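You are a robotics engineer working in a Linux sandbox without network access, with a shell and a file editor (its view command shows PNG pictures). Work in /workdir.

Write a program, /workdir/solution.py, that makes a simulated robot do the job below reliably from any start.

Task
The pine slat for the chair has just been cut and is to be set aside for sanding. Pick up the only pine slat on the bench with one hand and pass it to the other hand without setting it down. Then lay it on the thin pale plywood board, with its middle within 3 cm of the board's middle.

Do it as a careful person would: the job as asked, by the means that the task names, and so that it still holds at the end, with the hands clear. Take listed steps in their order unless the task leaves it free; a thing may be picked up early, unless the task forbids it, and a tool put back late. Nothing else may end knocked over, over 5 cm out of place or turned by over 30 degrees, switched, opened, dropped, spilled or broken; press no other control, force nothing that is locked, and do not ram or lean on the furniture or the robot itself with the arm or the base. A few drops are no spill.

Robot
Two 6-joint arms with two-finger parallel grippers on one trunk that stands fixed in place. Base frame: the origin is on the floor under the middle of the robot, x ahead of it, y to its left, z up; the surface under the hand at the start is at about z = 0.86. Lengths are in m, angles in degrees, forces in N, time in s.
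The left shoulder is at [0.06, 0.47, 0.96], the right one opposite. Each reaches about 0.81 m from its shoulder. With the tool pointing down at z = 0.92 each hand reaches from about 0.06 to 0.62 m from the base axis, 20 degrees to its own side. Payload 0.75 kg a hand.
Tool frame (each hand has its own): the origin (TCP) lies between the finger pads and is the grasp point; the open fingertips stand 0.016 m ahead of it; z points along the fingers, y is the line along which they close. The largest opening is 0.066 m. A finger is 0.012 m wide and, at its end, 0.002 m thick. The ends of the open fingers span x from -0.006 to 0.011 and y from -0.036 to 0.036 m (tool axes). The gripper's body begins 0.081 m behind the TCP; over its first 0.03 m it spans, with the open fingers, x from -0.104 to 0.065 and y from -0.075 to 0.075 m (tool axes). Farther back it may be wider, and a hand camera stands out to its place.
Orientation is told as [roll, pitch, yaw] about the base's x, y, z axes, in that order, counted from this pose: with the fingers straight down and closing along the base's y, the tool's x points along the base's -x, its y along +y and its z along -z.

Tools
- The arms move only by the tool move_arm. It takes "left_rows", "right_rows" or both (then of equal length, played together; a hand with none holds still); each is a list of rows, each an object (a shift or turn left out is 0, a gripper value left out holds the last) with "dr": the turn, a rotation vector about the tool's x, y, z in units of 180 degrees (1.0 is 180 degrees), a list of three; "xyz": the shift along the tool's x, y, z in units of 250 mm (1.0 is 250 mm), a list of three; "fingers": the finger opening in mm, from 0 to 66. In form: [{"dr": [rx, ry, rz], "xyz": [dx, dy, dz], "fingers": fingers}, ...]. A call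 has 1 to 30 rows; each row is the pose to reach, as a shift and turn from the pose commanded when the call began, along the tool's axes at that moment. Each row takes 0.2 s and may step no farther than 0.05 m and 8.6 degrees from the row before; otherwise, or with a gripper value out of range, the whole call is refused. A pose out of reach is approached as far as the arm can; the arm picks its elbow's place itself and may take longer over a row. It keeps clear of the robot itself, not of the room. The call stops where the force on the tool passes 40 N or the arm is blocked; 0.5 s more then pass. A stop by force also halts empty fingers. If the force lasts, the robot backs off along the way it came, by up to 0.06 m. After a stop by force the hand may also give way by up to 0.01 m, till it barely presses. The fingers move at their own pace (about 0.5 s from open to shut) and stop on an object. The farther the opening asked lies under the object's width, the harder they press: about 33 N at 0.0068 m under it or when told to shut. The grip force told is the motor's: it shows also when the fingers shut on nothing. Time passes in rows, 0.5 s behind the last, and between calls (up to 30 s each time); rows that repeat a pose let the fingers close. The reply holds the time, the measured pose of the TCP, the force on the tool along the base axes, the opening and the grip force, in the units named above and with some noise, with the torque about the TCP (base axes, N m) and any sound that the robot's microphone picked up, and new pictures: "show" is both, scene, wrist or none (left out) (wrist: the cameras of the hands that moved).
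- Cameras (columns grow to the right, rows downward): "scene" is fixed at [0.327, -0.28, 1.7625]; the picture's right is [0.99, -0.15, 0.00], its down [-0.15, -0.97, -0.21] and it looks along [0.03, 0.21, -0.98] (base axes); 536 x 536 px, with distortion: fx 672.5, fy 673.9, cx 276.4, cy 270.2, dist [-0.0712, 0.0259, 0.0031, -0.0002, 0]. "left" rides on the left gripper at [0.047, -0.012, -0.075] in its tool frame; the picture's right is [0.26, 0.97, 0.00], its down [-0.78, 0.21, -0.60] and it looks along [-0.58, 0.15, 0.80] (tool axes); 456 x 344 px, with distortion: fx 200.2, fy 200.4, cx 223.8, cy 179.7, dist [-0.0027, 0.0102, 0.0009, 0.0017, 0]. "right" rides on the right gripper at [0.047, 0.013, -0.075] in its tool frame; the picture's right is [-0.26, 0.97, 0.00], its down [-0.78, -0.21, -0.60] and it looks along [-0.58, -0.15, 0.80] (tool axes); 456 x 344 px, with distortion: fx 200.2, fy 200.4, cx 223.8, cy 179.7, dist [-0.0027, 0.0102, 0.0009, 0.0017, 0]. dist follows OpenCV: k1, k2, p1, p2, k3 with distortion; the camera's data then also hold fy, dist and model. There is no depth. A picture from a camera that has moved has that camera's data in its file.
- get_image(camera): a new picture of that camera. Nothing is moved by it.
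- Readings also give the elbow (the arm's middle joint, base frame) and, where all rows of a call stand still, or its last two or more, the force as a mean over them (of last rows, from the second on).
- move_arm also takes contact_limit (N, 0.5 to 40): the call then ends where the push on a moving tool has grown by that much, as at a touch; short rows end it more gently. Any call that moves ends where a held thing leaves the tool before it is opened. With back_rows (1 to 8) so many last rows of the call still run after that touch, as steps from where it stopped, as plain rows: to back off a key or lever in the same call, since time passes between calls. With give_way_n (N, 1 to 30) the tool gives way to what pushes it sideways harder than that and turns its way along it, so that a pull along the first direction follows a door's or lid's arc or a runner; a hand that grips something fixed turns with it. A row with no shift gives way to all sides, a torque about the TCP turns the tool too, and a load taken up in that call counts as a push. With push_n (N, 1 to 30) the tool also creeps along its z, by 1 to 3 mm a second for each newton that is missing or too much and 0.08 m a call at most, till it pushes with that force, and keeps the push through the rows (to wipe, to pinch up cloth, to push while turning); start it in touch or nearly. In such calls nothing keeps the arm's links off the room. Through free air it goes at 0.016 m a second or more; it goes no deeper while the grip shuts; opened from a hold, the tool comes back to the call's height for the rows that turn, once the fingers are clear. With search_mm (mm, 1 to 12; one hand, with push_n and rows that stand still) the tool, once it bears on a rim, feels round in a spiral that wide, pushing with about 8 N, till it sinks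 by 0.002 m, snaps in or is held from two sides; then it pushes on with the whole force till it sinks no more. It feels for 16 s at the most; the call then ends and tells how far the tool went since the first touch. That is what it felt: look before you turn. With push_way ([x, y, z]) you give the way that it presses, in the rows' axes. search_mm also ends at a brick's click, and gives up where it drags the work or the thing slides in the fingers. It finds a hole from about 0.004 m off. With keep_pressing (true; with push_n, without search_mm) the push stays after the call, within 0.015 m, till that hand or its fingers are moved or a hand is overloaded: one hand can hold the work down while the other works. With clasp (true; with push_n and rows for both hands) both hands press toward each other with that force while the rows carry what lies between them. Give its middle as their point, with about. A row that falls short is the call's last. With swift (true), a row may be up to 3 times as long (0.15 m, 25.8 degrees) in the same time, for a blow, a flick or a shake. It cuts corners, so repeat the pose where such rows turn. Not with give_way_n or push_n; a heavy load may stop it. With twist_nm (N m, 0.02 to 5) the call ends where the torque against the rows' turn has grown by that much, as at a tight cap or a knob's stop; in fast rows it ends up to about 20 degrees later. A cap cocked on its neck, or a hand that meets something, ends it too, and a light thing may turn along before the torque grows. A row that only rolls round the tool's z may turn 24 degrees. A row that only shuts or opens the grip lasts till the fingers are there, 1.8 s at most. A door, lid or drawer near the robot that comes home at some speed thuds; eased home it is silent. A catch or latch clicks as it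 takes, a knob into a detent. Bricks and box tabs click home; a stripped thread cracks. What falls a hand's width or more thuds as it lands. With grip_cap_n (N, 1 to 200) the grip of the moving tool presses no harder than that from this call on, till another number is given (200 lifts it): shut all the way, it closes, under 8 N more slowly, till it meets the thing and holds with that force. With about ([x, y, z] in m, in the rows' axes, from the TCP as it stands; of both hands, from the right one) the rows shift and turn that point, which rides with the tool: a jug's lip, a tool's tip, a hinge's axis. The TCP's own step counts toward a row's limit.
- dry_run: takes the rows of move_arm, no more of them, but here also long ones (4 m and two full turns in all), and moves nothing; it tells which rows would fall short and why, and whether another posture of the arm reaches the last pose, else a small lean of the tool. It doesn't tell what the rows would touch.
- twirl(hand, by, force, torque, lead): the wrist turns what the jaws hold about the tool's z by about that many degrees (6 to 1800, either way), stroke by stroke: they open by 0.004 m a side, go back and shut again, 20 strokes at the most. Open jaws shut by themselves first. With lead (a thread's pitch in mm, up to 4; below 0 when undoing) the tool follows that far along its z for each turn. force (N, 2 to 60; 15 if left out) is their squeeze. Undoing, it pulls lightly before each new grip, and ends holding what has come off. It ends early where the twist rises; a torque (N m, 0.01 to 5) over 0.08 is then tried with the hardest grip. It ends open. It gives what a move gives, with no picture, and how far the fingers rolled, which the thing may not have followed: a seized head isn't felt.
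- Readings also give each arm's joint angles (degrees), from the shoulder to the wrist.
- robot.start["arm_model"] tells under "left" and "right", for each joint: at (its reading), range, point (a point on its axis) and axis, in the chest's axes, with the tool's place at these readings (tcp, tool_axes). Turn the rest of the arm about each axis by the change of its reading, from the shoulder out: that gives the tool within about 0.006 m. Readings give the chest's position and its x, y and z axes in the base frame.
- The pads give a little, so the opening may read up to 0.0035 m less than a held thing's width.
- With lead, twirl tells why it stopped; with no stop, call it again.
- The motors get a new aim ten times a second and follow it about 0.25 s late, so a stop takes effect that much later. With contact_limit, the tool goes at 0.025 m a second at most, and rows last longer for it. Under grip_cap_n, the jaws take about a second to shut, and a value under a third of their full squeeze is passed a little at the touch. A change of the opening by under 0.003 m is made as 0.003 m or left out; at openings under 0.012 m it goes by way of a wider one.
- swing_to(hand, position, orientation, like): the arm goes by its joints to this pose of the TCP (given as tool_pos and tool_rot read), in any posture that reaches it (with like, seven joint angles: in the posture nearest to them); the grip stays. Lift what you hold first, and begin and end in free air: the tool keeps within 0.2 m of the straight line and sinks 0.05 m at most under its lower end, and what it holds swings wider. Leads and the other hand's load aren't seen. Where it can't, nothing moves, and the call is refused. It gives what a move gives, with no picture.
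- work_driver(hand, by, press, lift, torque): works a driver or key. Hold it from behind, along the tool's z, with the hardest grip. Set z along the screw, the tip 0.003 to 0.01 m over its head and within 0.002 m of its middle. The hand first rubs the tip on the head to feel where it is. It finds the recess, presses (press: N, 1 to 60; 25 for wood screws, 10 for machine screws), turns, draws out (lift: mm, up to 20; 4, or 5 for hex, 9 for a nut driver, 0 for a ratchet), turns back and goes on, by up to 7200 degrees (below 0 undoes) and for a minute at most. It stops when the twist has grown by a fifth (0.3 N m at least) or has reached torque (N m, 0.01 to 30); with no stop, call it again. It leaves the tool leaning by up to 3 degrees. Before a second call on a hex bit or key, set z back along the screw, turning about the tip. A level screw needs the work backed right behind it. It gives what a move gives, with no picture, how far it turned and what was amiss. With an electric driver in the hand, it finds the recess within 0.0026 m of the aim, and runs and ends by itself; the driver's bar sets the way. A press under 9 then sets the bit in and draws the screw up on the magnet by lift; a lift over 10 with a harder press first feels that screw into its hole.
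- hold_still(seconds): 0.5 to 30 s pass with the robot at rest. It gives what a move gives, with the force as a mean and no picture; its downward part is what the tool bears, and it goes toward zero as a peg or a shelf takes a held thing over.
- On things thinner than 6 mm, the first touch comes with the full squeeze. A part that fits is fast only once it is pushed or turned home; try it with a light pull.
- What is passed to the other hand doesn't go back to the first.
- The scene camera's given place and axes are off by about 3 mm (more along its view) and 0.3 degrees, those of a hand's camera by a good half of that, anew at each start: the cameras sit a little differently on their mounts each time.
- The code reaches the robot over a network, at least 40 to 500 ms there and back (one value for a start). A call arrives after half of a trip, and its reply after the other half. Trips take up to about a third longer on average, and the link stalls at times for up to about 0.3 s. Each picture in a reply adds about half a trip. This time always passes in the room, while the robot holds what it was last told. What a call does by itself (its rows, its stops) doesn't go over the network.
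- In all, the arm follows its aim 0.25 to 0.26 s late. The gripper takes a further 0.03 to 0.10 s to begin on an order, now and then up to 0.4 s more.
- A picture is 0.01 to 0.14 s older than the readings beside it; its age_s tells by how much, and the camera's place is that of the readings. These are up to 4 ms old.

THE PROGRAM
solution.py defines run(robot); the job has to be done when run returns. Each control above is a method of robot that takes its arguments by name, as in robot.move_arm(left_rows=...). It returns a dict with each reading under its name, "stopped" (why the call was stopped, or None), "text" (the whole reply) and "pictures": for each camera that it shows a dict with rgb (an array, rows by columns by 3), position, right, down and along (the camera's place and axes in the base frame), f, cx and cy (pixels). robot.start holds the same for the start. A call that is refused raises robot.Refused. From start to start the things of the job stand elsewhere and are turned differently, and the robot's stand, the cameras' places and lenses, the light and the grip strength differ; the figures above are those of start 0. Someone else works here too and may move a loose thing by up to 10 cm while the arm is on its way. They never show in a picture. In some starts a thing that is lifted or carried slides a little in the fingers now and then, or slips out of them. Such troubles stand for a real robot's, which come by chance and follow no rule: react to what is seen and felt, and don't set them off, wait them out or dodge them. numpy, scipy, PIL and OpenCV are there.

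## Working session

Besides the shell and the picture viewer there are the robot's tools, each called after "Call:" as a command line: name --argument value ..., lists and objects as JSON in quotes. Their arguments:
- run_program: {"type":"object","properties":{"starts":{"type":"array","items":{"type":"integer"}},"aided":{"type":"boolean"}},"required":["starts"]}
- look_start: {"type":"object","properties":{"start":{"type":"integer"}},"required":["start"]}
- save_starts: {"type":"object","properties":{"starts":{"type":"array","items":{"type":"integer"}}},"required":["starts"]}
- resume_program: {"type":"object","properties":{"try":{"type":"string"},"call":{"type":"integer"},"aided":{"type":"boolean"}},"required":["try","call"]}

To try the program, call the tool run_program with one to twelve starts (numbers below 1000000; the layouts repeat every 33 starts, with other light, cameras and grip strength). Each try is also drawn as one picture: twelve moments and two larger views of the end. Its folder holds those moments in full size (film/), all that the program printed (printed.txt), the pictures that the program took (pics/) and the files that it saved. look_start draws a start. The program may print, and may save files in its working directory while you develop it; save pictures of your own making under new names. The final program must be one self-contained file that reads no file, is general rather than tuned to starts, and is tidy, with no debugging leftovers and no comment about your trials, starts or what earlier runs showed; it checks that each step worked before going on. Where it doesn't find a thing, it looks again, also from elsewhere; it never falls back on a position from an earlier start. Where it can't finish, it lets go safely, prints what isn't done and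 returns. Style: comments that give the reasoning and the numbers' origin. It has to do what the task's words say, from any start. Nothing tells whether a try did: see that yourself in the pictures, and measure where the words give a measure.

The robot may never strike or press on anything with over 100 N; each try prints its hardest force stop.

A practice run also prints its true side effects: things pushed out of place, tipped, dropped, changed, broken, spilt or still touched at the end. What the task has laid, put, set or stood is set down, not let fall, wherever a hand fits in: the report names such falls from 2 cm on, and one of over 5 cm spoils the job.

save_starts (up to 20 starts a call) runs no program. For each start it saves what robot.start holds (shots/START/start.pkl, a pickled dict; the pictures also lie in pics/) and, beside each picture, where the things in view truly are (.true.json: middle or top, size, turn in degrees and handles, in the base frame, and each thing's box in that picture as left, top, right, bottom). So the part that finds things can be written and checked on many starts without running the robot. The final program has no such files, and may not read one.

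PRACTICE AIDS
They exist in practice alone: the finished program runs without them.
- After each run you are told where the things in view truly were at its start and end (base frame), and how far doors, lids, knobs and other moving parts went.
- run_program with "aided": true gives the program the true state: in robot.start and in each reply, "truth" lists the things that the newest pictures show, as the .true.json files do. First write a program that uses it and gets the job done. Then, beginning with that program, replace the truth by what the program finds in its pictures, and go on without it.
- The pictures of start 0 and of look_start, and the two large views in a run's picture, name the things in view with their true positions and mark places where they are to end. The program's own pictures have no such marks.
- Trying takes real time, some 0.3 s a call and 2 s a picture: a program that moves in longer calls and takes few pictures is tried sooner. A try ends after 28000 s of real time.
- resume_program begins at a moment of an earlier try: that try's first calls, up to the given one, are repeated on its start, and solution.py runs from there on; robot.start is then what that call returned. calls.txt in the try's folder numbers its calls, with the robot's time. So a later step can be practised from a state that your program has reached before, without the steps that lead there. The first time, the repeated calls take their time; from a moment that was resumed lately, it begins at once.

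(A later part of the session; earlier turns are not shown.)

Call:
run_program --starts '[13,17,21,30,2,25]' --aided true

```text
start 13: the program ran to its end; ended at 185 s after 129 calls; force stops 11, the hardest at 40 N; side effects: held slat is still touched; picture: runs/006_start13/film.png
truly, at the start (base frame, m): rough cut pine slat middle [0.536, -0.109, 0.87], turned -22.0 degrees; plywood shim middle [0.554, 0.062, 0.864], turned -90.0 degrees; spare clamp pad middle [0.575, 0.188, 0.974], turned -65.0 degrees; white pail middle [0.68, 0.228, 0.903], turned -90.0 degrees; filler tub lid middle [0.682, 0.365, 0.972], turned -60.0 degrees; steel lacing needle middle [0.679, -0.618, 0.863], turned 90.0 degrees; wood filler tub middle [0.682, 0.365, 0.917], turned -60.0 degrees
truly, at the end (base frame, m): rough cut pine slat middle [0.548, 0.063, 0.917], turned 161.0 degrees; plywood shim middle [0.554, 0.062, 0.864], turned -90.0 degrees; spare clamp pad middle [0.575, 0.188, 0.974], turned -65.0 degrees; white pail middle [0.68, 0.228, 0.903], turned -90.0 degrees; grey shop rag middle [0.798, 0.034, 0.874], its own corners [[0.724, 0.096, 0.88], [0.777, 0.035, 0.861], [0.835, -0.052, 0.861], [0.874, 0.068, 0.872]], 40% lying open; filler tub lid middle [0.682, 0.365, 0.972], turned -60.0 degrees; wood filler tub middle [0.682, 0.365, 0.917], turned -60.0 degrees; bar clamp middle [0.807, 0.347, 1.027], turned 35.0 degrees; bar clamp middle [0.787, 0.371, 1.029], turned 39.0 degrees; bar clamp jaw middle [0.798, 0.341, 0.928], slid to -0.0006 (shut -0.01, open 0.23); bar clamp jaw middle [0.779, 0.365, 0.934], slid to -0.0006 (shut -0.016, open 0.227); bar clamp screw handle middle [0.835, 0.366, 0.977], turned to 0.0 degrees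 (shut -180.0, open 1440.0); spindle middle [0.835, 0.366, 0.912], slid to 0.0 (shut -0.002, open 0.013); spindle middle [0.813, 0.393, 0.918], slid to 0.0 (shut -0.002, open 0.013)
truly, parts that move: toolbox latch turns from 0 (shut) to 100 (open) degrees: 0 at the start, 0 to 0 on the way, 0 at the end; bar clamp jaw slides from -10 (shut) to 230 (open) mm: -0.6 at the start, -0.6 to -0.6 on the way, -0.6 at the end; bar clamp jaw slides from -16 (shut) to 227 (open) mm: -0.6 at the start, -0.6 to -0.6 on the way, -0.6 at the end; bar clamp screw handle turns from -180 (shut) to 1440 (open) degrees: 0 at the start, 0 to 0 on the way, 0 at the end; bar clamp screw handle turns from -180 (shut) to 1440 (open) degrees: 0 at the start, 0 to 0 on the way, 0 at the end; spindle slides from -2 (shut) to 13 (open) mm: 0 at the start, 0 to 0 on the way, 0 at the end; bar clamp screw handle turns from -180 (shut) to 1440 (open) degrees: 0 at the start, 0 to 0 on the way, 0 at the end
Setback: the hand met something above the board
Setback: the hand met something above the board
Setback: the arm did not get to its goal
Setback: the arm did not get to its goal
Setback: the arm did not get to its goal
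Setback: the arm did not get to its goal
Setback: the arm did not get to its goal
Setback: the hand met something above the board
Setback: stopped in row 4 (left hand): the force on the tool passed its limit at 40 N (the readings are from after the stop); the commanded pose is no
Setback: the arm did not get to its goal
Setback: stopped in row 4 (left hand): the force on the tool passed its limit at 40 N (the readings are from after the stop); the commanded pose is no
Setback: the arm did not get to its goal
Not done: too many setbacks

start 17: the program ran to its end; ended at 113 s after 64 calls; force stops 0; side effects: none; picture: runs/006_start17/film.png
truly, at the start (base frame, m): rough cut pine slat middle [0.585, -0.259, 0.87], turned -22.0 degrees; plywood shim middle [0.466, -0.058, 0.864], turned -91.0 degrees; spare clamp pad middle [0.575, 0.137, 0.974], turned -65.0 degrees; white pail middle [0.68, 0.178, 0.903], turned -90.0 degrees; filler tub lid middle [0.682, 0.315, 0.972], turned -60.0 degrees; wood filler tub middle [0.682, 0.315, 0.917], turned -60.0 degrees; steel lacing needle middle [0.679, -0.668, 0.863], turned 90.0 degrees
truly, at the end (base frame, m): rough cut pine slat middle [0.464, -0.061, 0.879], turned 164.0 degrees; plywood shim middle [0.466, -0.058, 0.864], turned -91.0 degrees; spare clamp pad middle [0.575, 0.137, 0.974], turned -65.0 degrees
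truly, parts that move: toolbox latch turns from 0 (shut) to 100 (open) degrees: 0 at the start, 0 to 0 on the way, 0 at the end; toolbox handle turns from 0 (shut) to 90 (open) degrees: -0 at the start, -0 to -0 on the way, -0 at the end
Setback: the hand met something above the board
Done.

start 21: the program ran to its end; ended at 182 s after 116 calls; force stops 0; side effects: none; picture: runs/006_start21/film.png
truly, at the start (base frame, m): rough cut pine slat middle [0.526, -0.227, 0.87], turned -22.0 degrees; plywood shim middle [0.416, 0.007, 0.864], turned 119.0 degrees; spare clamp pad middle [0.475, 0.187, 0.974], turned -65.0 degrees; white pail middle [0.58, 0.228, 0.903], turned -90.0 degrees; filler tub lid middle [0.582, 0.365, 0.972], turned -60.0 degrees; wood filler tub middle [0.582, 0.365, 0.917], turned -60.0 degrees; steel lacing needle middle [0.579, -0.618, 0.863], turned 90.0 degrees; rubbing alcohol bottle middle [0.56, 0.475, 0.939], turned -55.0 degrees; bar clamp middle [0.687, 0.371, 1.029], turned 39.0 degrees; bar clamp jaw middle [0.679, 0.364, 0.934], slid to -0.0006 (shut -0.016, open 0.227); bar clamp middle [0.707, 0.347, 1.027], turned 35.0 degrees; bar clamp jaw middle [0.698, 0.341, 0.928], slid to -0.0006 (shut -0.01, open 0.23); lacing cord middle [0.701, -0.712, 0.863]; grey shop rag middle [0.698, 0.034, 0.874], its own corners [[0.624, 0.095, 0.88], [0.677, 0.035, 0.861], [0.735, -0.052, 0.861], [0.774, 0.068, 0.872]], 40% lying open; bar clamp screw handle middle [0.713, 0.392, 0.983], turned to 0.0 degrees (shut -180.0, open 1440.0); pine offcut middle [0.665, -0.9, 0.87], turned -70.0 degrees
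truly, at the end (base frame, m): rough cut pine slat middle [0.412, 0.012, 0.879], turned -146.0 degrees; plywood shim middle [0.416, 0.007, 0.864], turned 119.0 degrees; spare clamp pad middle [0.475, 0.187, 0.974], turned -65.0 degrees; filler tub lid middle [0.582, 0.365, 0.972], turned -60.0 degrees; wood filler tub middle [0.582, 0.365, 0.917], turned -60.0 degrees; white pail middle [0.58, 0.228, 0.903], turned -90.0 degrees; bar clamp middle [0.687, 0.371, 1.029], turned 39.0 degrees; bar clamp jaw middle [0.679, 0.364, 0.934], slid to -0.0006 (shut -0.016, open 0.227); steel lacing needle middle [0.579, -0.618, 0.863], turned 90.0 degrees
truly, parts that move: bar clamp jaw slides from -16 (shut) to 227 (open) mm: -0.6 at the start, -0.6 to -0.6 on the way, -0.6 at the end; bar clamp jaw slides from -10 (shut) to 230 (open) mm: -0.6 at the start, -0.6 to -0.6 on the way, -0.6 at the end; bar clamp screw handle turns from -180 (shut) to 1440 (open) degrees: 0 at the start, 0 to 0 on the way, 0 at the end; bar clamp screw handle turns from -180 (shut) to 1440 (open) degrees: 0 at the start, 0 to 0 on the way, 0 at the end; bar clamp screw handle turns from -180 (shut) to 1440 (open) degrees: 0 at the start, 0 to 0 on the way, 0 at the end; toolbox latch turns from 0 (shut) to 100 (open) degrees: 0 at the start, 0 to 0 on the way, 0 at the end; toolbox handle turns from 0 (shut) to 90 (open) degrees: -0 at the start, -0 to -0 on the way, -0 at the end; blue spray bottle trigger turns from 0 (shut) to 22 (open) degrees: -0 at the start, -0 to -0 on the way, -0 at the end
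Setback: the hand met something above the board
Setback: the hand met something above the board
Setback: the hand met something above the board
Setback: the hand met something above the board
Setback: the hand met something above the board
Setback: the hand met something above the board
Not done: the slat is out of the left hand's reach

start 30: the program ran to its end; ended at 139 s after 67 calls; force stops 0; side effects: none; picture: runs/006_start30/film.png
truly, at the start (base frame, m): rough cut pine slat middle [0.694, -0.2, 0.87], turned -22.0 degrees; plywood shim middle [0.438, 0.057, 0.864], turned 99.0 degrees; spare clamp pad middle [0.575, 0.187, 0.974], turned -65.0 degrees; steel lacing needle middle [0.679, -0.618, 0.863], turned 90.0 degrees; filler tub lid middle [0.682, 0.365, 0.972], turned -60.0 degrees; white pail middle [0.68, 0.228, 0.903], turned -90.0 degrees; wood filler tub middle [0.682, 0.365, 0.917], turned -60.0 degrees; alcohol bottle cap middle [0.66, 0.475, 1.014], turned -55.0 degrees; rubbing alcohol bottle middle [0.66, 0.475, 0.939], turned -55.0 degrees
truly, at the end (base frame, m): rough cut pine slat middle [0.436, 0.059, 0.879], turned -159.0 degrees; plywood shim middle [0.436, 0.062, 0.864], turned 98.0 degrees; spare clamp pad middle [0.575, 0.187, 0.974], turned -65.0 degrees; filler tub lid middle [0.682, 0.365, 0.972], turned -60.0 degrees; rubbing alcohol bottle middle [0.66, 0.475, 0.939], turned -55.0 degrees; toolbox latch middle [0.663, 0.593, 1.009], turned to 0.0 degrees (shut 0.0, open 100.0); wood filler tub middle [0.682, 0.365, 0.917], turned -60.0 degrees
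truly, parts that move: toolbox latch turns from 0 (shut) to 100 (open) degrees: 0 at the start, 0 to 0 on the way, 0 at the end
Setback: the left hand's camera does not show the slat where it should be
Setback: the left hand's camera does not show the slat where it should be
Setback: the left hand's camera does not show the slat where it should be
Setback: the left hand's camera does not show the slat where it should be
Done.

start 2: the program ran to its end; ended at 143 s after 92 calls; force stops 0; side effects: none; picture: runs/006_start2/film.png
truly, at the start (base frame, m): rough cut pine slat middle [0.684, -0.247, 0.87], turned -22.0 degrees; plywood shim middle [0.516, 0.033, 0.864], turned 96.0 degrees; spare clamp pad middle [0.575, 0.188, 0.974], turned -65.0 degrees; pine offcut middle [0.765, -0.9, 0.87], turned -70.0 degrees; lacing cord middle [0.801, -0.712, 0.863]; pine offcut middle [0.775, -0.97, 0.87], turned -125.0 degrees
truly, at the end (base frame, m): rough cut pine slat middle [0.508, 0.036, 0.879], turned -151.0 degrees; plywood shim middle [0.516, 0.033, 0.864], turned 96.0 degrees; spare clamp pad middle [0.575, 0.188, 0.974], turned -65.0 degrees; alcohol bottle cap middle [0.66, 0.475, 1.014], turned -55.0 degrees; filler tub lid middle [0.682, 0.365, 0.972], turned -60.0 degrees; rubbing alcohol bottle middle [0.66, 0.475, 0.939], turned -55.0 degrees; toolbox latch middle [0.663, 0.593, 1.009], turned to 0.0 degrees (shut 0.0, open 100.0); wood filler tub middle [0.682, 0.365, 0.917], turned -60.0 degrees
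truly, parts that move: toolbox latch turns from 0 (shut) to 100 (open) degrees: 0 at the start, 0 to 0 on the way, 0 at the end; bar clamp jaw slides from -10 (shut) to 230 (open) mm: -0.6 at the start, -0.6 to -0.6 on the way, -0.6 at the end; bar clamp jaw slides from -16 (shut) to 227 (open) mm: -0.6 at the start, -0.6 to -0.6 on the way, -0.6 at the end
Setback: the hand met something above the board
Setback: the hand met something above the board
Setback: the hand met something above the board
Setback: the hand met something above the board
Done.

start 25: the program ran to its end; ended at 19 s after 5 calls; force stops 0; side effects: none; picture: runs/006_start25/film.png
truly, at the start (base frame, m): rough cut pine slat middle [0.47, -0.166, 0.87], turned -22.0 degrees; plywood shim middle [0.413, 0.015, 0.864], turned -93.0 degrees; spare clamp pad middle [0.525, 0.187, 0.974], turned -65.0 degrees; white pail middle [0.63, 0.228, 0.903], turned -90.0 degrees
truly, at the end (base frame, m): rough cut pine slat middle [0.47, -0.166, 0.87], turned -22.0 degrees; plywood shim middle [0.413, 0.015, 0.864], turned -93.0 degrees; filler tub lid middle [0.632, 0.365, 0.972], turned -60.0 degrees
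Not done: the slat and the board were not both found
```

```bash
cd /workdir; cat dev/src.py
```

```text
"""Pick up the pine slat, pass it to the other hand and lay it on the plywood board."""
import cv2
import numpy as np
from scipy.spatial.transform import Rotation

BENCH_Z = 0.86
SLAT = np.array([0.30, 0.038, 0.020])
BOARD = np.array([0.27, 0.14, 0.009])

SIDE = {"left": 1.0, "right": -1.0}
SHOULDER = {hand: np.array([0.06, 0.47 * side, 0.96]) for hand, side in SIDE.items()}
HAND_LENGTH = 0.20
EASY_REACH = 0.575
FULL_REACH = 0.598
OPEN, SHUT = 66, 0
TOOL_DOWN = np.diag([-1.0, 1.0, -1.0])
UP = np.array([0.0, 0.0, 1.0])

LEAN = 30.0
OFFSET = 0.062
CARRY_Z = 0.96
TRAVEL_Z = 1.06
CELL = 0.003
MAP_MIDDLE = np.array([0.5, 0.0])
MAP_CELLS = 380


class Setback(Exception):
    """A step did not work; the job can go on after a fresh look."""


class Stuck(Exception):
    """The job cannot be finished."""


# ---------------------------------------------------------------- geometry

def turn(axis, degrees):
    return Rotation.from_euler(axis, degrees, degrees=True).as_matrix()


def unit(v):
    return v / np.maximum(np.linalg.norm(v, axis=-1, keepdims=True), 1e-9)


def ramp(value, low, high):
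    return np.clip((value - low) / (high - low), 0, 1)


def wrap(degrees):
    return (degrees + 180) % 360 - 180


class Pose:
    """A place and three axes (the columns of a matrix)."""

    def __init__(self, place, axes):
        self.place = np.asarray(place, float)
        self.axes = axes

    def __matmul__(self, other):
        return Pose(self.point(other.place), self.axes @ other.axes)

    def inverse(self):
        return Pose(-self.place @ self.axes, self.axes.T)

    def point(self, local):
        return self.place + np.asarray(local) @ self.axes.T

    def local(self, point):
        return (point - self.place) @ self.axes

    def shifted(self, by):
        return Pose(self.place + by, self.axes)

    def reversed(self):
        return Pose(self.place, self.axes @ turn("z", 180))

    @property
    def yaw(self):
        return np.degrees(np.arctan2(self.axes[1, 0], self.axes[0, 0]))


def level(xy, z, yaw):
    return Pose([xy[0], xy[1], z], turn("z", yaw))


def grip_pose(size, offset=OFFSET, lean=LEAN):
    tip = 0.016 * np.cos(np.radians(lean)) + 0.011 * np.sin(np.radians(lean))
    height = max(-size[2] / 2 + tip + 0.002, size[2] / 2 - 0.003)
    return Pose([-offset, 0, height], turn("y", -lean) @ TOOL_DOWN)


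def wrist_of(hand, tool):
    return tool.place - HAND_LENGTH * tool.axes[:, 2] - SHOULDER[hand]


def stretch(hand, tool):
    return np.linalg.norm(wrist_of(hand, tool))


def twist(hand, tool):
    wrist = wrist_of(hand, tool)
    heading = np.degrees(np.arctan2(-tool.axes[0, 1], tool.axes[1, 1]))
    return wrap(heading - np.degrees(np.arctan2(wrist[1], wrist[0])))


def drawn_in(hand, tool):
    wrist = wrist_of(hand, tool)
    excess = np.hypot(*wrist[:2]) - np.sqrt(EASY_REACH ** 2 - wrist[2] ** 2)
    return tool.shifted(-max(excess, 0) * unit(wrist * [1, 1, 0]))


def strain(hand, tool):
    reach = stretch(hand, tool)
    return (200 * max(reach - EASY_REACH, 0) + 2000 * max(reach - FULL_REACH, 0)
            + max(abs(twist(hand, tool)) - 100, 0) / 5)


# ---------------------------------------------------------------- seeing

class Sighting:
    def __init__(self, pose, size, sides=(0, 0), ends=(0, 0)):
        self.pose, self.size = pose, size
        self.sides, self.ends = np.array(sides, float), np.array(ends, float)

    def quality(self):
        return 0.7 * np.sqrt(self.sides.prod()) + 0.3 * self.ends.mean()


def wood_edge(inside, outside, wood_in, wood_out):
    colour = np.maximum(inside[..., 0] - outside[..., 0], 0)
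    shade = np.abs(inside[..., 1] - outside[..., 1])
    step = np.maximum(colour / (colour + 0.03), 0.8 * shade / (shade + 0.10))
    return (step + 0.3 * (1 - wood_out)) / 1.3 * (0.15 + 0.85 * wood_in)


class View:
    def __init__(self, picture):
        self.picture = picture
        axes = np.array([picture["right"], picture["down"], picture["along"]], float)
        self.camera = Pose(picture["position"], axes.T)
        logs = np.log(cv2.GaussianBlur(picture["rgb"].astype(np.float32), (0, 0), 0.9) + 10)
        red, green, blue = cv2.split(logs)
        light = logs.mean(axis=2)
        light -= np.percentile(light, 85)
        yellow = (green - blue) - 0.5 * (red - green)
        yellow -= np.percentile(yellow[light > -0.35], 25)
        wood = ramp(yellow, 0.02, 0.05) * ramp(light, -0.9, -0.6)
        self.layers = np.dstack([yellow, light, wood]).astype(np.float32)

    def project(self, points):
        pic = self.picture
        local = self.camera.local(points)
        depth = np.maximum(local[..., 2], 1e-3)
        x, y = local[..., 0] / depth, local[..., 1] / depth
        k1, k2, p1, p2, k3 = pic["dist"]
        r2 = np.minimum(x * x + y * y, 2.0)
        gain = 1 + r2 * (k1 + r2 * (k2 + r2 * k3))
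        column = pic["f"] * (x * gain + 2 * p1 * x * y + p2 * (r2 + 2 * x * x)) + pic["cx"]
        row = pic["fy"] * (y * gain + p1 * (r2 + 2 * y * y) + 2 * p2 * x * y) + pic["cy"]
        return np.stack([column, row], axis=-1)

    def shows(self, pixels, margin=0):
        last = np.array(self.layers.shape[1::-1]) - 1
        return np.all((pixels >= margin) & (pixels <= last - margin), axis=-1)

    def sample(self, pixels):
        grid = pixels.reshape(-1, pixels.shape[-2], 2).astype(np.float32)
        values = cv2.remap(self.layers, grid, None, cv2.INTER_LINEAR, borderMode=cv2.BORDER_REPLICATE)
        return values.reshape(pixels.shape[:-1] + (3,))

    def from_above(self, z):
        steps = (np.arange(MAP_CELLS) - MAP_CELLS / 2) * CELL
        x, y = np.meshgrid(MAP_MIDDLE[0] + steps, MAP_MIDDLE[1] + steps)
        pixels = self.project(np.dstack([x, y, np.full_like(x, z)]))
        return self.sample(pixels), self.shows(pixels)

    def edge_strength(self, pixels, outward, gap):
        inside, outside = self.sample(pixels - gap * outward), self.sample(pixels + gap * outward)
        wood_in = self.sample(pixels - (gap + 2) * outward)[..., 2]
        wood_out = self.sample(pixels + (gap + 3) * outward)[..., 2]
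        strength = wood_edge(inside, outside, wood_in, wood_out)
        hidden = ramp(-np.minimum(inside[..., 1], outside[..., 1]), 1.0, 1.4)
        return (strength * (1 - hidden) + 0.3 * hidden) * self.shows(pixels)

    def outline(self, places, axes, size, along, stations):
        across = 1 - along
        sign = np.array([1.0, -1.0])
        eye = np.einsum("nij,ni->nj", axes, self.camera.place - places)
        face_seen = eye[:, across, None] * sign > size[across] / 2
        points = np.zeros((len(places), 2, len(stations), 3))
        points[..., along] = stations
        points[..., across] = sign[:, None] * size[across] / 2
        points[..., 2] = np.where(face_seen, -size[2] / 2, size[2] / 2)[..., None]
        pixels = self.project(places[:, None, None] + points @ axes.transpose(0, 2, 1)[:, None])
        outward = unit(pixels[:, :, -1] - pixels[:, :, 0])[..., ::-1] * sign
        middle = pixels.mean(axis=2)
        outward *= np.sign(np.sum(outward * (middle - middle[:, ::-1]), axis=-1, keepdims=True))
        return pixels, outward[:, :, None]

    def fit(self, guess, size, spread, pivot=0.0, span=(-1.0, 1.0)):
        """spread: along, across, up (m), roll, pitch, yaw (deg)"""
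        inner = size[0] / 2 - 0.02
        line = np.linspace(max(span[0], -inner), min(span[1], inner), 200)
        pixels = self.project(guess.point(np.outer(line, [1, 0, 0]) + UP * size[2] / 2))
        seen = self.shows(pixels, margin=8)
        if seen.sum() < 20:
            return Sighting(guess, size)
        run = np.r_[0, np.cumsum(np.linalg.norm(np.diff(pixels[seen], axis=0), axis=1) ** 0.7)]
        stations = np.interp(np.linspace(0, run[-1], 24), run, line[seen])
        arm = np.array([pivot, 0, 0])
        scale = np.r_[spread[1:3], np.radians(spread[3:])]

        def poses(trials):
            change = trials * scale
            axes = guess.axes @ Rotation.from_rotvec(change[:, 2:]).as_matrix()
            return guess.point(arm) + change[:, :2] @ guess.axes[:, 1:].T - axes @ arm, axes

        def sides(trials, gap):
            return self.edge_strength(*self.outline(*poses(trials), size, 0, stations), gap).mean(axis=2)

        rng = np.random.default_rng(0)
        trials = rng.normal(0, 1.5, (3000, 5))
        coarse = (7, 6, 5, 4, 3) if np.count_nonzero(scale) > 2 else ()
        for gap in coarse + (2.5, 2, 1.5, 1.5, 1.5, 1.5):
            merit = np.sqrt(sides(trials, gap).prod(axis=1)) - 0.004 * np.sum(trials ** 2, axis=1)
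            best = trials[np.argsort(-merit)[:80]]
            a, b, c = best[rng.integers(0, 80, (3, 700))]
            trials = np.vstack([best, a + 0.6 * (b - c) + rng.normal(0, 0.004 * gap, a.shape)])
        winner = best[:10].mean(axis=0, keepdims=True)
        (place,), (axes,) = poses(winner)
        found = Sighting(Pose(place, axes), size, sides(winner, 2)[0])

        if spread[0] > 0:
            shifts = np.arange(-3 * spread[0], 3 * spread[0], 0.0005)
            ends = self.outline(place + np.outer(shifts, axes[:, 0]), np.tile(axes, (len(shifts), 1, 1)),
                                size, 1, np.linspace(-0.4, 0.4, 9) * size[1])
            strength = self.edge_strength(*ends, 1.5).mean(axis=2)
            pick = np.argmax(strength.sum(axis=1) - 0.02 * (shifts / spread[0]) ** 2)
            found.ends = strength[pick]
            if found.ends.max() > 0.25:
                found.pose = found.pose.shifted(shifts[pick] * axes[:, 0])
        return found

    def candidates(self, size, count=5):
        layers, shown = self.from_above(BENCH_Z + size[2])
        layers[~shown] = 0
        length, width = (int(round(s / CELL)) for s in size[:2])
        half = MAP_CELLS / 2
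        peaks = []
        for yaw in range(-90, 90, 2):
            turned = cv2.warpAffine(layers, cv2.getRotationMatrix2D((half, half), yaw, 1), shown.shape)
            found = []
            for axis, run, offset in ((0, (length, 1), width // 2), (1, (1, width), length // 2)):
                mean = cv2.blur(turned, (5, 1) if axis == 0 else (1, 5))
                for sign in (1, -1):
                    inside, outside, deep, far = (np.roll(mean, sign * cells, axis) for cells in (1, -1, 2, -2))
                    edge = cv2.blur(wood_edge(inside, outside, deep[..., 2], far[..., 2]), run)
                    edge = cv2.dilate(edge, np.ones((3, 1) if axis == 0 else (1, 3)))
                    found.append(np.roll(edge, -sign * offset, axis))
            match = (np.sqrt(np.abs(found[0] * found[1])) + 0.2 * (found[2] + found[3])) * cv2.blur(turned[..., 2], (length, width))
            row, column = np.unravel_index(match.argmax(), match.shape)
            xy = MAP_MIDDLE + turn("z", yaw)[:2, :2] @ ((np.array([column, row]) - half) * CELL)
            peaks.append((match[row, column], level(xy, BENCH_Z + size[2] / 2, yaw)))
        peaks.sort(key=lambda peak: -peak[0])
        return [pose for _, pose in peaks[:count]]

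    def find(self, size):
        fits = [self.fit(pose, size, (0.008, 0.004, 0, 0, 0, 2)) for pose in self.candidates(size)]
        return max(fits, key=Sighting.quality)


class Room:
    def __init__(self, view, board):
        layers, shown = view.from_above(BENCH_Z)
        steps = (np.arange(MAP_CELLS) - MAP_CELLS / 2) * CELL
        x, y = np.meshgrid(MAP_MIDDLE[0] + steps, MAP_MIDDLE[1] + steps)
        on_board = np.all(np.abs(board.local(np.dstack([x, y, x]))[..., :2]) < BOARD[:2] / 2, axis=-1)
        darker = np.median(layers[on_board & shown, 1]) - layers[..., 1]
        blocked = (((darker > 0.27) | (layers[..., 0] > 0.13)) & shown & ~on_board).astype(np.uint8)
        blocked = cv2.morphologyEx(blocked, cv2.MORPH_CLOSE, np.ones((3, 3), np.uint8))
        blocked = cv2.morphologyEx(blocked, cv2.MORPH_OPEN, np.ones((11, 11), np.uint8))
        self.distance = CELL * (cv2.distanceTransform(1 - blocked, cv2.DIST_L2, 5)
                                - cv2.distanceTransform(blocked, cv2.DIST_L2, 5))

    def lack(self, points, wanted):
        cells = np.round((points[:, :2] - MAP_MIDDLE) / CELL + MAP_CELLS / 2).astype(int)
        cells = np.clip(cells, 0, MAP_CELLS - 1)
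        return np.maximum(wanted - self.distance[cells[:, 1], cells[:, 0]], 0).sum()

    def crowding(self, tool):
        return 150 * self.lack(tool.point([[0, 0.075, -0.081], [0, -0.075, -0.081]]), 0.022)


# ---------------------------------------------------------------- moving

class Arms:
    def __init__(self, robot):
        self.robot = robot
        self.reading = robot.start
        self.holder = None
        self.held_width = 0.0

    def tool(self, hand):
        angles = self.reading[hand + "_tool_rot"]
        return Pose(self.reading[hand + "_tool_pos"], turn("xyz", angles) @ TOOL_DOWN)

    def width(self, hand):
        return self.reading[hand + "_gripper_width"]

    def look(self, camera):
        hand, show = (camera, "wrist") if camera in SIDE else ("left", "scene")
        self.reading = self.robot.move_arm(**{hand + "_rows": [{"xyz": [0, 0, 0]}]}, show=show)
        return View(self.reading["pictures"][camera])

    def send(self, goals, step=0.045, **options):
        """One call toward the goals. Returns why it stopped, or None."""
        ways = {}
        for hand, goal in goals.items():
            way = self.tool(hand).inverse() @ goal
            ways[hand] = way.place, Rotation.from_matrix(way.axes).as_rotvec()
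        steps = max(max(np.linalg.norm(shift), np.linalg.norm(spin) * 0.33) for shift, spin in ways.values()) / step
        paces = [1.0] if steps <= 0.5 else [0.3, 0.7] + [1.0] * int(np.ceil(max(steps - 2, 0))) + [0.7, 0.3]
        shares = (np.cumsum(paces) / np.sum(paces))[:30]
        rows = {hand + "_rows": [{"xyz": (share * shift / 0.25).tolist(), "dr": (share * spin / np.pi).tolist()}
                                 for share in shares] for hand, (shift, spin) in ways.items()}
        self.reading = self.robot.move_arm(**rows, **options)
        self.check_load()
        return self.reading["stopped"]

    def miss(self, hand, goal):
        way = self.tool(hand).inverse() @ goal
        return max(np.linalg.norm(way.place), 0.1 * Rotation.from_matrix(way.axes).magnitude())

    def move(self, goals, within=0.02, step=0.045):
        stops = 0
        for _ in range(3):
            stop = self.send(goals, step)
            if stop:
                stops += 1
                if stops > 1:
                    raise Setback(stop)
            elif all(self.miss(hand, goal) < within for hand, goal in goals.items()):
                return
        if any(self.miss(hand, goal) > max(within, 0.02) for hand, goal in goals.items()):
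            raise Setback("the arm did not get to its goal")

    def grips(self, hand, width):
        return abs(self.width(hand) - width) < 0.006

    def check_load(self):
        if self.holder and not self.grips(self.holder, self.held_width):
            self.holder = None
            raise Setback("the slat has slipped out of the fingers")

    def fingers(self, hand, opening):
        self.reading = self.robot.move_arm(**{hand + "_rows": [{"fingers": opening}] * 4})


# ---------------------------------------------------------------- the job

class Job:
    def __init__(self, robot):
        self.arms = Arms(robot)
        self.size = SLAT
        self.grip = None
        self.board = None
        self.room = None
        self.giver = self.taker = None
        self.passed = False
        self.laid = False
        self.refused_yaws = []

    # -- looking round

    def park(self, hands, aside=0.0):
        arms = self.arms
        rise = {hand: drawn_in(hand, arms.tool(hand).shifted(UP * (TRAVEL_Z - arms.tool(hand).place[2])))
                for hand in hands if arms.tool(hand).place[2] < TRAVEL_Z - 0.02}
        if rise:
            arms.move(rise, within=0.03)
        places = {hand: Pose([0.29 - aside / 2, SIDE[hand] * (0.40 + aside), 1.10], TOOL_DOWN) for hand in hands}
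        places = {hand: place for hand, place in places.items() if arms.miss(hand, place) > 0.04}
        if places:
            arms.move(places, within=0.04)

    def survey(self):
        for aside in (0.0, 0.0, 0.12):
            self.park(SIDE, aside)
            view = self.arms.look("scene")
            board, slat = view.find(BOARD), view.find(SLAT)
            if slat.quality() < 0.62:
                on_edge = view.find(SLAT[[0, 2, 1]])
                slat = on_edge if on_edge.quality() > slat.quality() + 0.1 else slat
            if board.quality() > 0.5 and slat.quality() > 0.4:
                self.board, self.room, self.size = board.pose, Room(view, board.pose), slat.size
                return slat.pose
        raise Stuck("the slat and the board were not both found")

    # -- gripping

    def sight(self, hand, slat, grip, spread, span):
        seen = self.arms.look(hand).fit(slat, self.size, spread, grip.place[0], span)
        self.arms.check_load()
        if seen.sides.min() < 0.3 or seen.sides.mean() < 0.38:
            raise Setback(f"the {hand} hand's camera does not show the slat where it should be")
        return seen

    def take(self, hand, slat, grip):
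        arms = self.arms
        span = (-1.0, 0.04 if arms.holder else 1.0)
        standoff = slat @ Pose([-0.155, 0, grip.place[2] + 0.07], grip.axes)
        arms.move({hand: drawn_in(hand, standoff.shifted(UP * max(TRAVEL_Z - standoff.place[2], 0)))}, within=0.04)
        arms.move({hand: standoff}, within=0.012)
        seen = self.sight(hand, slat, grip, (0.015, 0.012, 0.010, 2, 4, 4), span)
        if arms.holder:
            grip = grip.shifted([-max(slat.local(seen.pose.place)[0] - 0.008, 0), 0, 0])
        elif seen.ends.min() < 0.25:
            raise Setback("the slat's ends are not where they were")
        slat = seen.pose
        for height, leeway in ((0.035, 0.005), (0.0, 0.008)):
            aim = grip.shifted([-0.3 * height, 0, height])
            for _ in range(4):
                if arms.send({hand: slat @ aim}, step=0.025):
                    raise Setback(f"the {hand} hand was stopped on its way to the slat")
                seen = self.sight(hand, slat, grip, (0.010, 0.005, 0.004, 1.5, 2.5, 2), span)
                slat = seen.pose.shifted(seen.pose.axes[:, 0] * seen.pose.local(slat.place)[0])
                error = slat.local(arms.tool(hand).place) - aim.place
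                if abs(error[0]) < 0.01 and abs(error[1]) < leeway and abs(error[2]) < 0.003 + height / 5:
                    break
            else:
                raise Setback(f"the {hand} hand does not come to rest round the slat")
        arms.fingers(hand, SHUT)
        if not arms.grips(hand, self.size[1]):
            raise Setback(f"the {hand} hand did not get hold of the slat")
        arms.holder, arms.held_width = hand, self.size[1]
        self.grip = Pose([slat.local(arms.tool(hand).place)[0], 0, grip.place[2]], grip.axes)

    def regard_grip(self):
        hand = self.arms.holder
        view = self.arms.look(hand)
        self.arms.check_load()
        tool = self.arms.tool(hand)
        seen = view.fit(tool @ self.grip.inverse(), self.size, (0.01, 0.0015, 0.003, 1.5, 5, 1), self.grip.place[0])
        if seen.sides.min() > 0.35:
            grip = seen.pose.inverse() @ tool
            self.grip = Pose([self.grip.place[0], *grip.place[1:]], grip.axes)

    def carry(self, slat, within=0.012, grip=None):
        self.arms.move({self.arms.holder: slat @ (grip or self.grip)}, within, step=0.03)

    def pick(self, hand, slat):
        options = [(pose, grip_pose(self.size, offset, lean), abs(offset - OFFSET) * 60 + abs(lean - LEAN) / 6)
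                   for pose in (slat, slat.reversed()) for offset in (0.05, OFFSET, 0.075, 0.09)
                   for lean in (LEAN, 35, 40)]
        slat, grip, _ = min(options, key=lambda o: o[2] + strain(hand, o[0] @ o[1]) + self.room.crowding(o[0] @ o[1]))
        if stretch(hand, slat @ grip) > FULL_REACH + 0.005:
            raise Stuck(f"the slat is out of the {hand} hand's reach")
        self.take(hand, slat, grip)
        self.laid = False
        tool = self.arms.tool(hand)
        self.arms.move({hand: drawn_in(hand, tool.shifted(UP * (CARRY_Z - slat.place[2])))}, step=0.02)
        self.regard_grip()

    def let_go(self, hand):
        arms = self.arms
        if arms.holder == hand:
            arms.holder = None
        for _ in range(3):
            if arms.width(hand) < 0.063:
                arms.fingers(hand, OPEN)
        tool = arms.tool(hand)
        if tool.place[2] < TRAVEL_Z - 0.02:
            arms.move({hand: drawn_in(hand, tool.shifted(-0.04 * tool.axes[:, 2] + 0.04 * UP))}, within=0.03, step=0.02)

    # -- the handover

    def meeting_place(self, grip):
        side = SIDE[self.taker]
        wished = self.board.place[:2] - [0, 0.14 * side]

        def cost(slat):
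            ends = slat.point(np.outer([-0.5, 0, 0.5], self.size * [1, 0, 0]))
            return (strain(self.giver, slat @ self.grip) + strain(self.taker, (slat.reversed() @ grip).shifted(0.03 * UP))
                    + 40 * self.room.lack(ends, 0.06) + 20 * np.linalg.norm(slat.place[:2] - wished))

        return min((level((x, y), CARRY_Z, 90 * side) for x in np.arange(0.30, 0.55, 0.01)
                    for y in np.arange(-0.2, 0.2, 0.01)), key=cost)

    def hand_over(self):
        grip = grip_pose(self.size)
        meeting = self.meeting_place(grip)
        self.carry(meeting)
        self.regard_grip()
        if self.arms.miss(self.giver, meeting @ self.grip) > 0.012:
            self.carry(meeting)
        self.take(self.taker, (self.arms.tool(self.giver) @ self.grip.inverse()).reversed(), grip)
        self.passed = True
        self.let_go(self.giver)
        self.park([self.giver])
        self.regard_grip()

    # -- laying down

    def resting_place(self):
        hand = self.arms.holder
        z = BENCH_Z + BOARD[2] + self.size[2] / 2

        def cost(option):
            slat, untidiness = option
            tool = slat @ self.grip
            refused = sum(max(15 - abs(wrap(slat.yaw - yaw)), 0) for yaw in self.refused_yaws)
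            return untidiness + strain(hand, tool) + self.room.crowding(tool) + refused

        return min(((level(self.board.point([0, shift, 0]), z, self.board.yaw + end + askew), abs(askew) / 10 + abs(shift) * 120)
                    for end in (0, 180) for askew in np.arange(-90, 90, 2.5) for shift in (-0.006, 0, 0.006)), key=cost)[0]

    def board_unmoved(self, view):
        seen = view.fit(self.board, BOARD, (0.005, 0.004, 0, 0, 0, 2))
        return (np.sqrt(seen.sides.prod()) > 0.4 and seen.ends.max() > 0.35
                and np.linalg.norm(seen.pose.place - self.board.place) < 0.008)

    def find_board_again(self):
        hand = self.arms.holder
        for aside in (0.0, 0.12):
            self.park([hand], aside)
            view = self.arms.look("scene")
            board = view.find(BOARD)
            if board.quality() > 0.5:
                self.board, self.room = board.pose, Room(view, board.pose)
                return
        raise Stuck("the board was not found")

    def slat_from_above(self, view, guess):
        seen = view.fit(guess, self.size, (0.015, 0.010, 0, 0, 0, 3.5), self.grip.place[0], span=(0.0, 1.0))
        return seen.pose if seen.sides.min() > 0.25 else guess

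    def touch_down(self, tool):
        arms, hand = self.arms, self.arms.holder
        for _ in range(3):
            arms.send({hand: tool.shifted(-0.025 * UP)}, step=0.005, contact_limit=7)
            if arms.tool(hand).place[2] < tool.place[2] + 0.008:
                return True
        return False

    def lay_down(self):
        arms, hand = self.arms, self.arms.holder
        goal = self.resting_place()
        arms.move({hand: drawn_in(hand, goal.shifted(UP * max(CARRY_Z - goal.place[2], arms.tool(hand).place[2] - 0.90)) @ self.grip)}, step=0.03)
        self.carry(goal.shifted(0.04 * UP), within=0.008)
        view = arms.look("scene")
        arms.check_load()
        if not self.board_unmoved(view):
            self.find_board_again()
            return
        grip = self.slat_from_above(view, arms.tool(hand) @ self.grip.inverse()).inverse() @ arms.tool(hand)
        for _ in range(3):
            self.carry(goal.shifted(0.033 * UP), 0.005, grip)
            if not self.touch_down(goal @ grip):
                self.refused_yaws.append(goal.yaw)
                raise Setback("the hand met something above the board")
            view = arms.look("scene")
            arms.check_load()
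            slat = arms.tool(hand) @ grip.inverse()
            slat = self.slat_from_above(view, level(slat.place, goal.place[2], slat.yaw))
            if not self.board_unmoved(view):
                raise Setback("the board has moved")
            if np.linalg.norm((slat.place - self.board.place)[:2]) < 0.016:
                break
            grip = slat.inverse() @ arms.tool(hand)
        self.let_go(hand)
        self.laid = True

    def in_place(self, slat):
        return self.laid and np.linalg.norm((slat.place - self.board.place)[:2]) < 0.025

    def recover(self):
        arms = self.arms
        for hand in SIDE:
            if hand != arms.holder:
                self.let_go(hand)
                self.park([hand])
        if arms.holder:
            tool = arms.tool(arms.holder)
            arms.move({arms.holder: drawn_in(arms.holder, tool.shifted(UP * max(CARRY_Z + 0.01 - tool.place[2], 0)))}, step=0.02)
            self.regard_grip()

    def advance(self):
        if not self.arms.holder:
            slat = self.survey()
            if self.in_place(slat):
                return True
            if not self.passed:
                self.giver, self.taker = ("right", "left") if slat.place[1] < self.board.place[1] + 0.1 else ("left", "right")
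            self.pick(self.taker if self.passed else self.giver, slat)
        if not self.passed:
            self.hand_over()
        self.lay_down()
        return False

    def do(self):
        troubled = False
        for _ in range(12):
            try:
                if troubled:
                    self.recover()
                    troubled = False
                if self.advance():
                    return
            except Setback as setback:
                print("Setback:", setback)
                troubled = True
        raise Stuck("too many setbacks")


def run(robot):
    try:
        Job(robot).do()
        print("Done.")
    except Stuck as trouble:
        print("Not done:", trouble)
```

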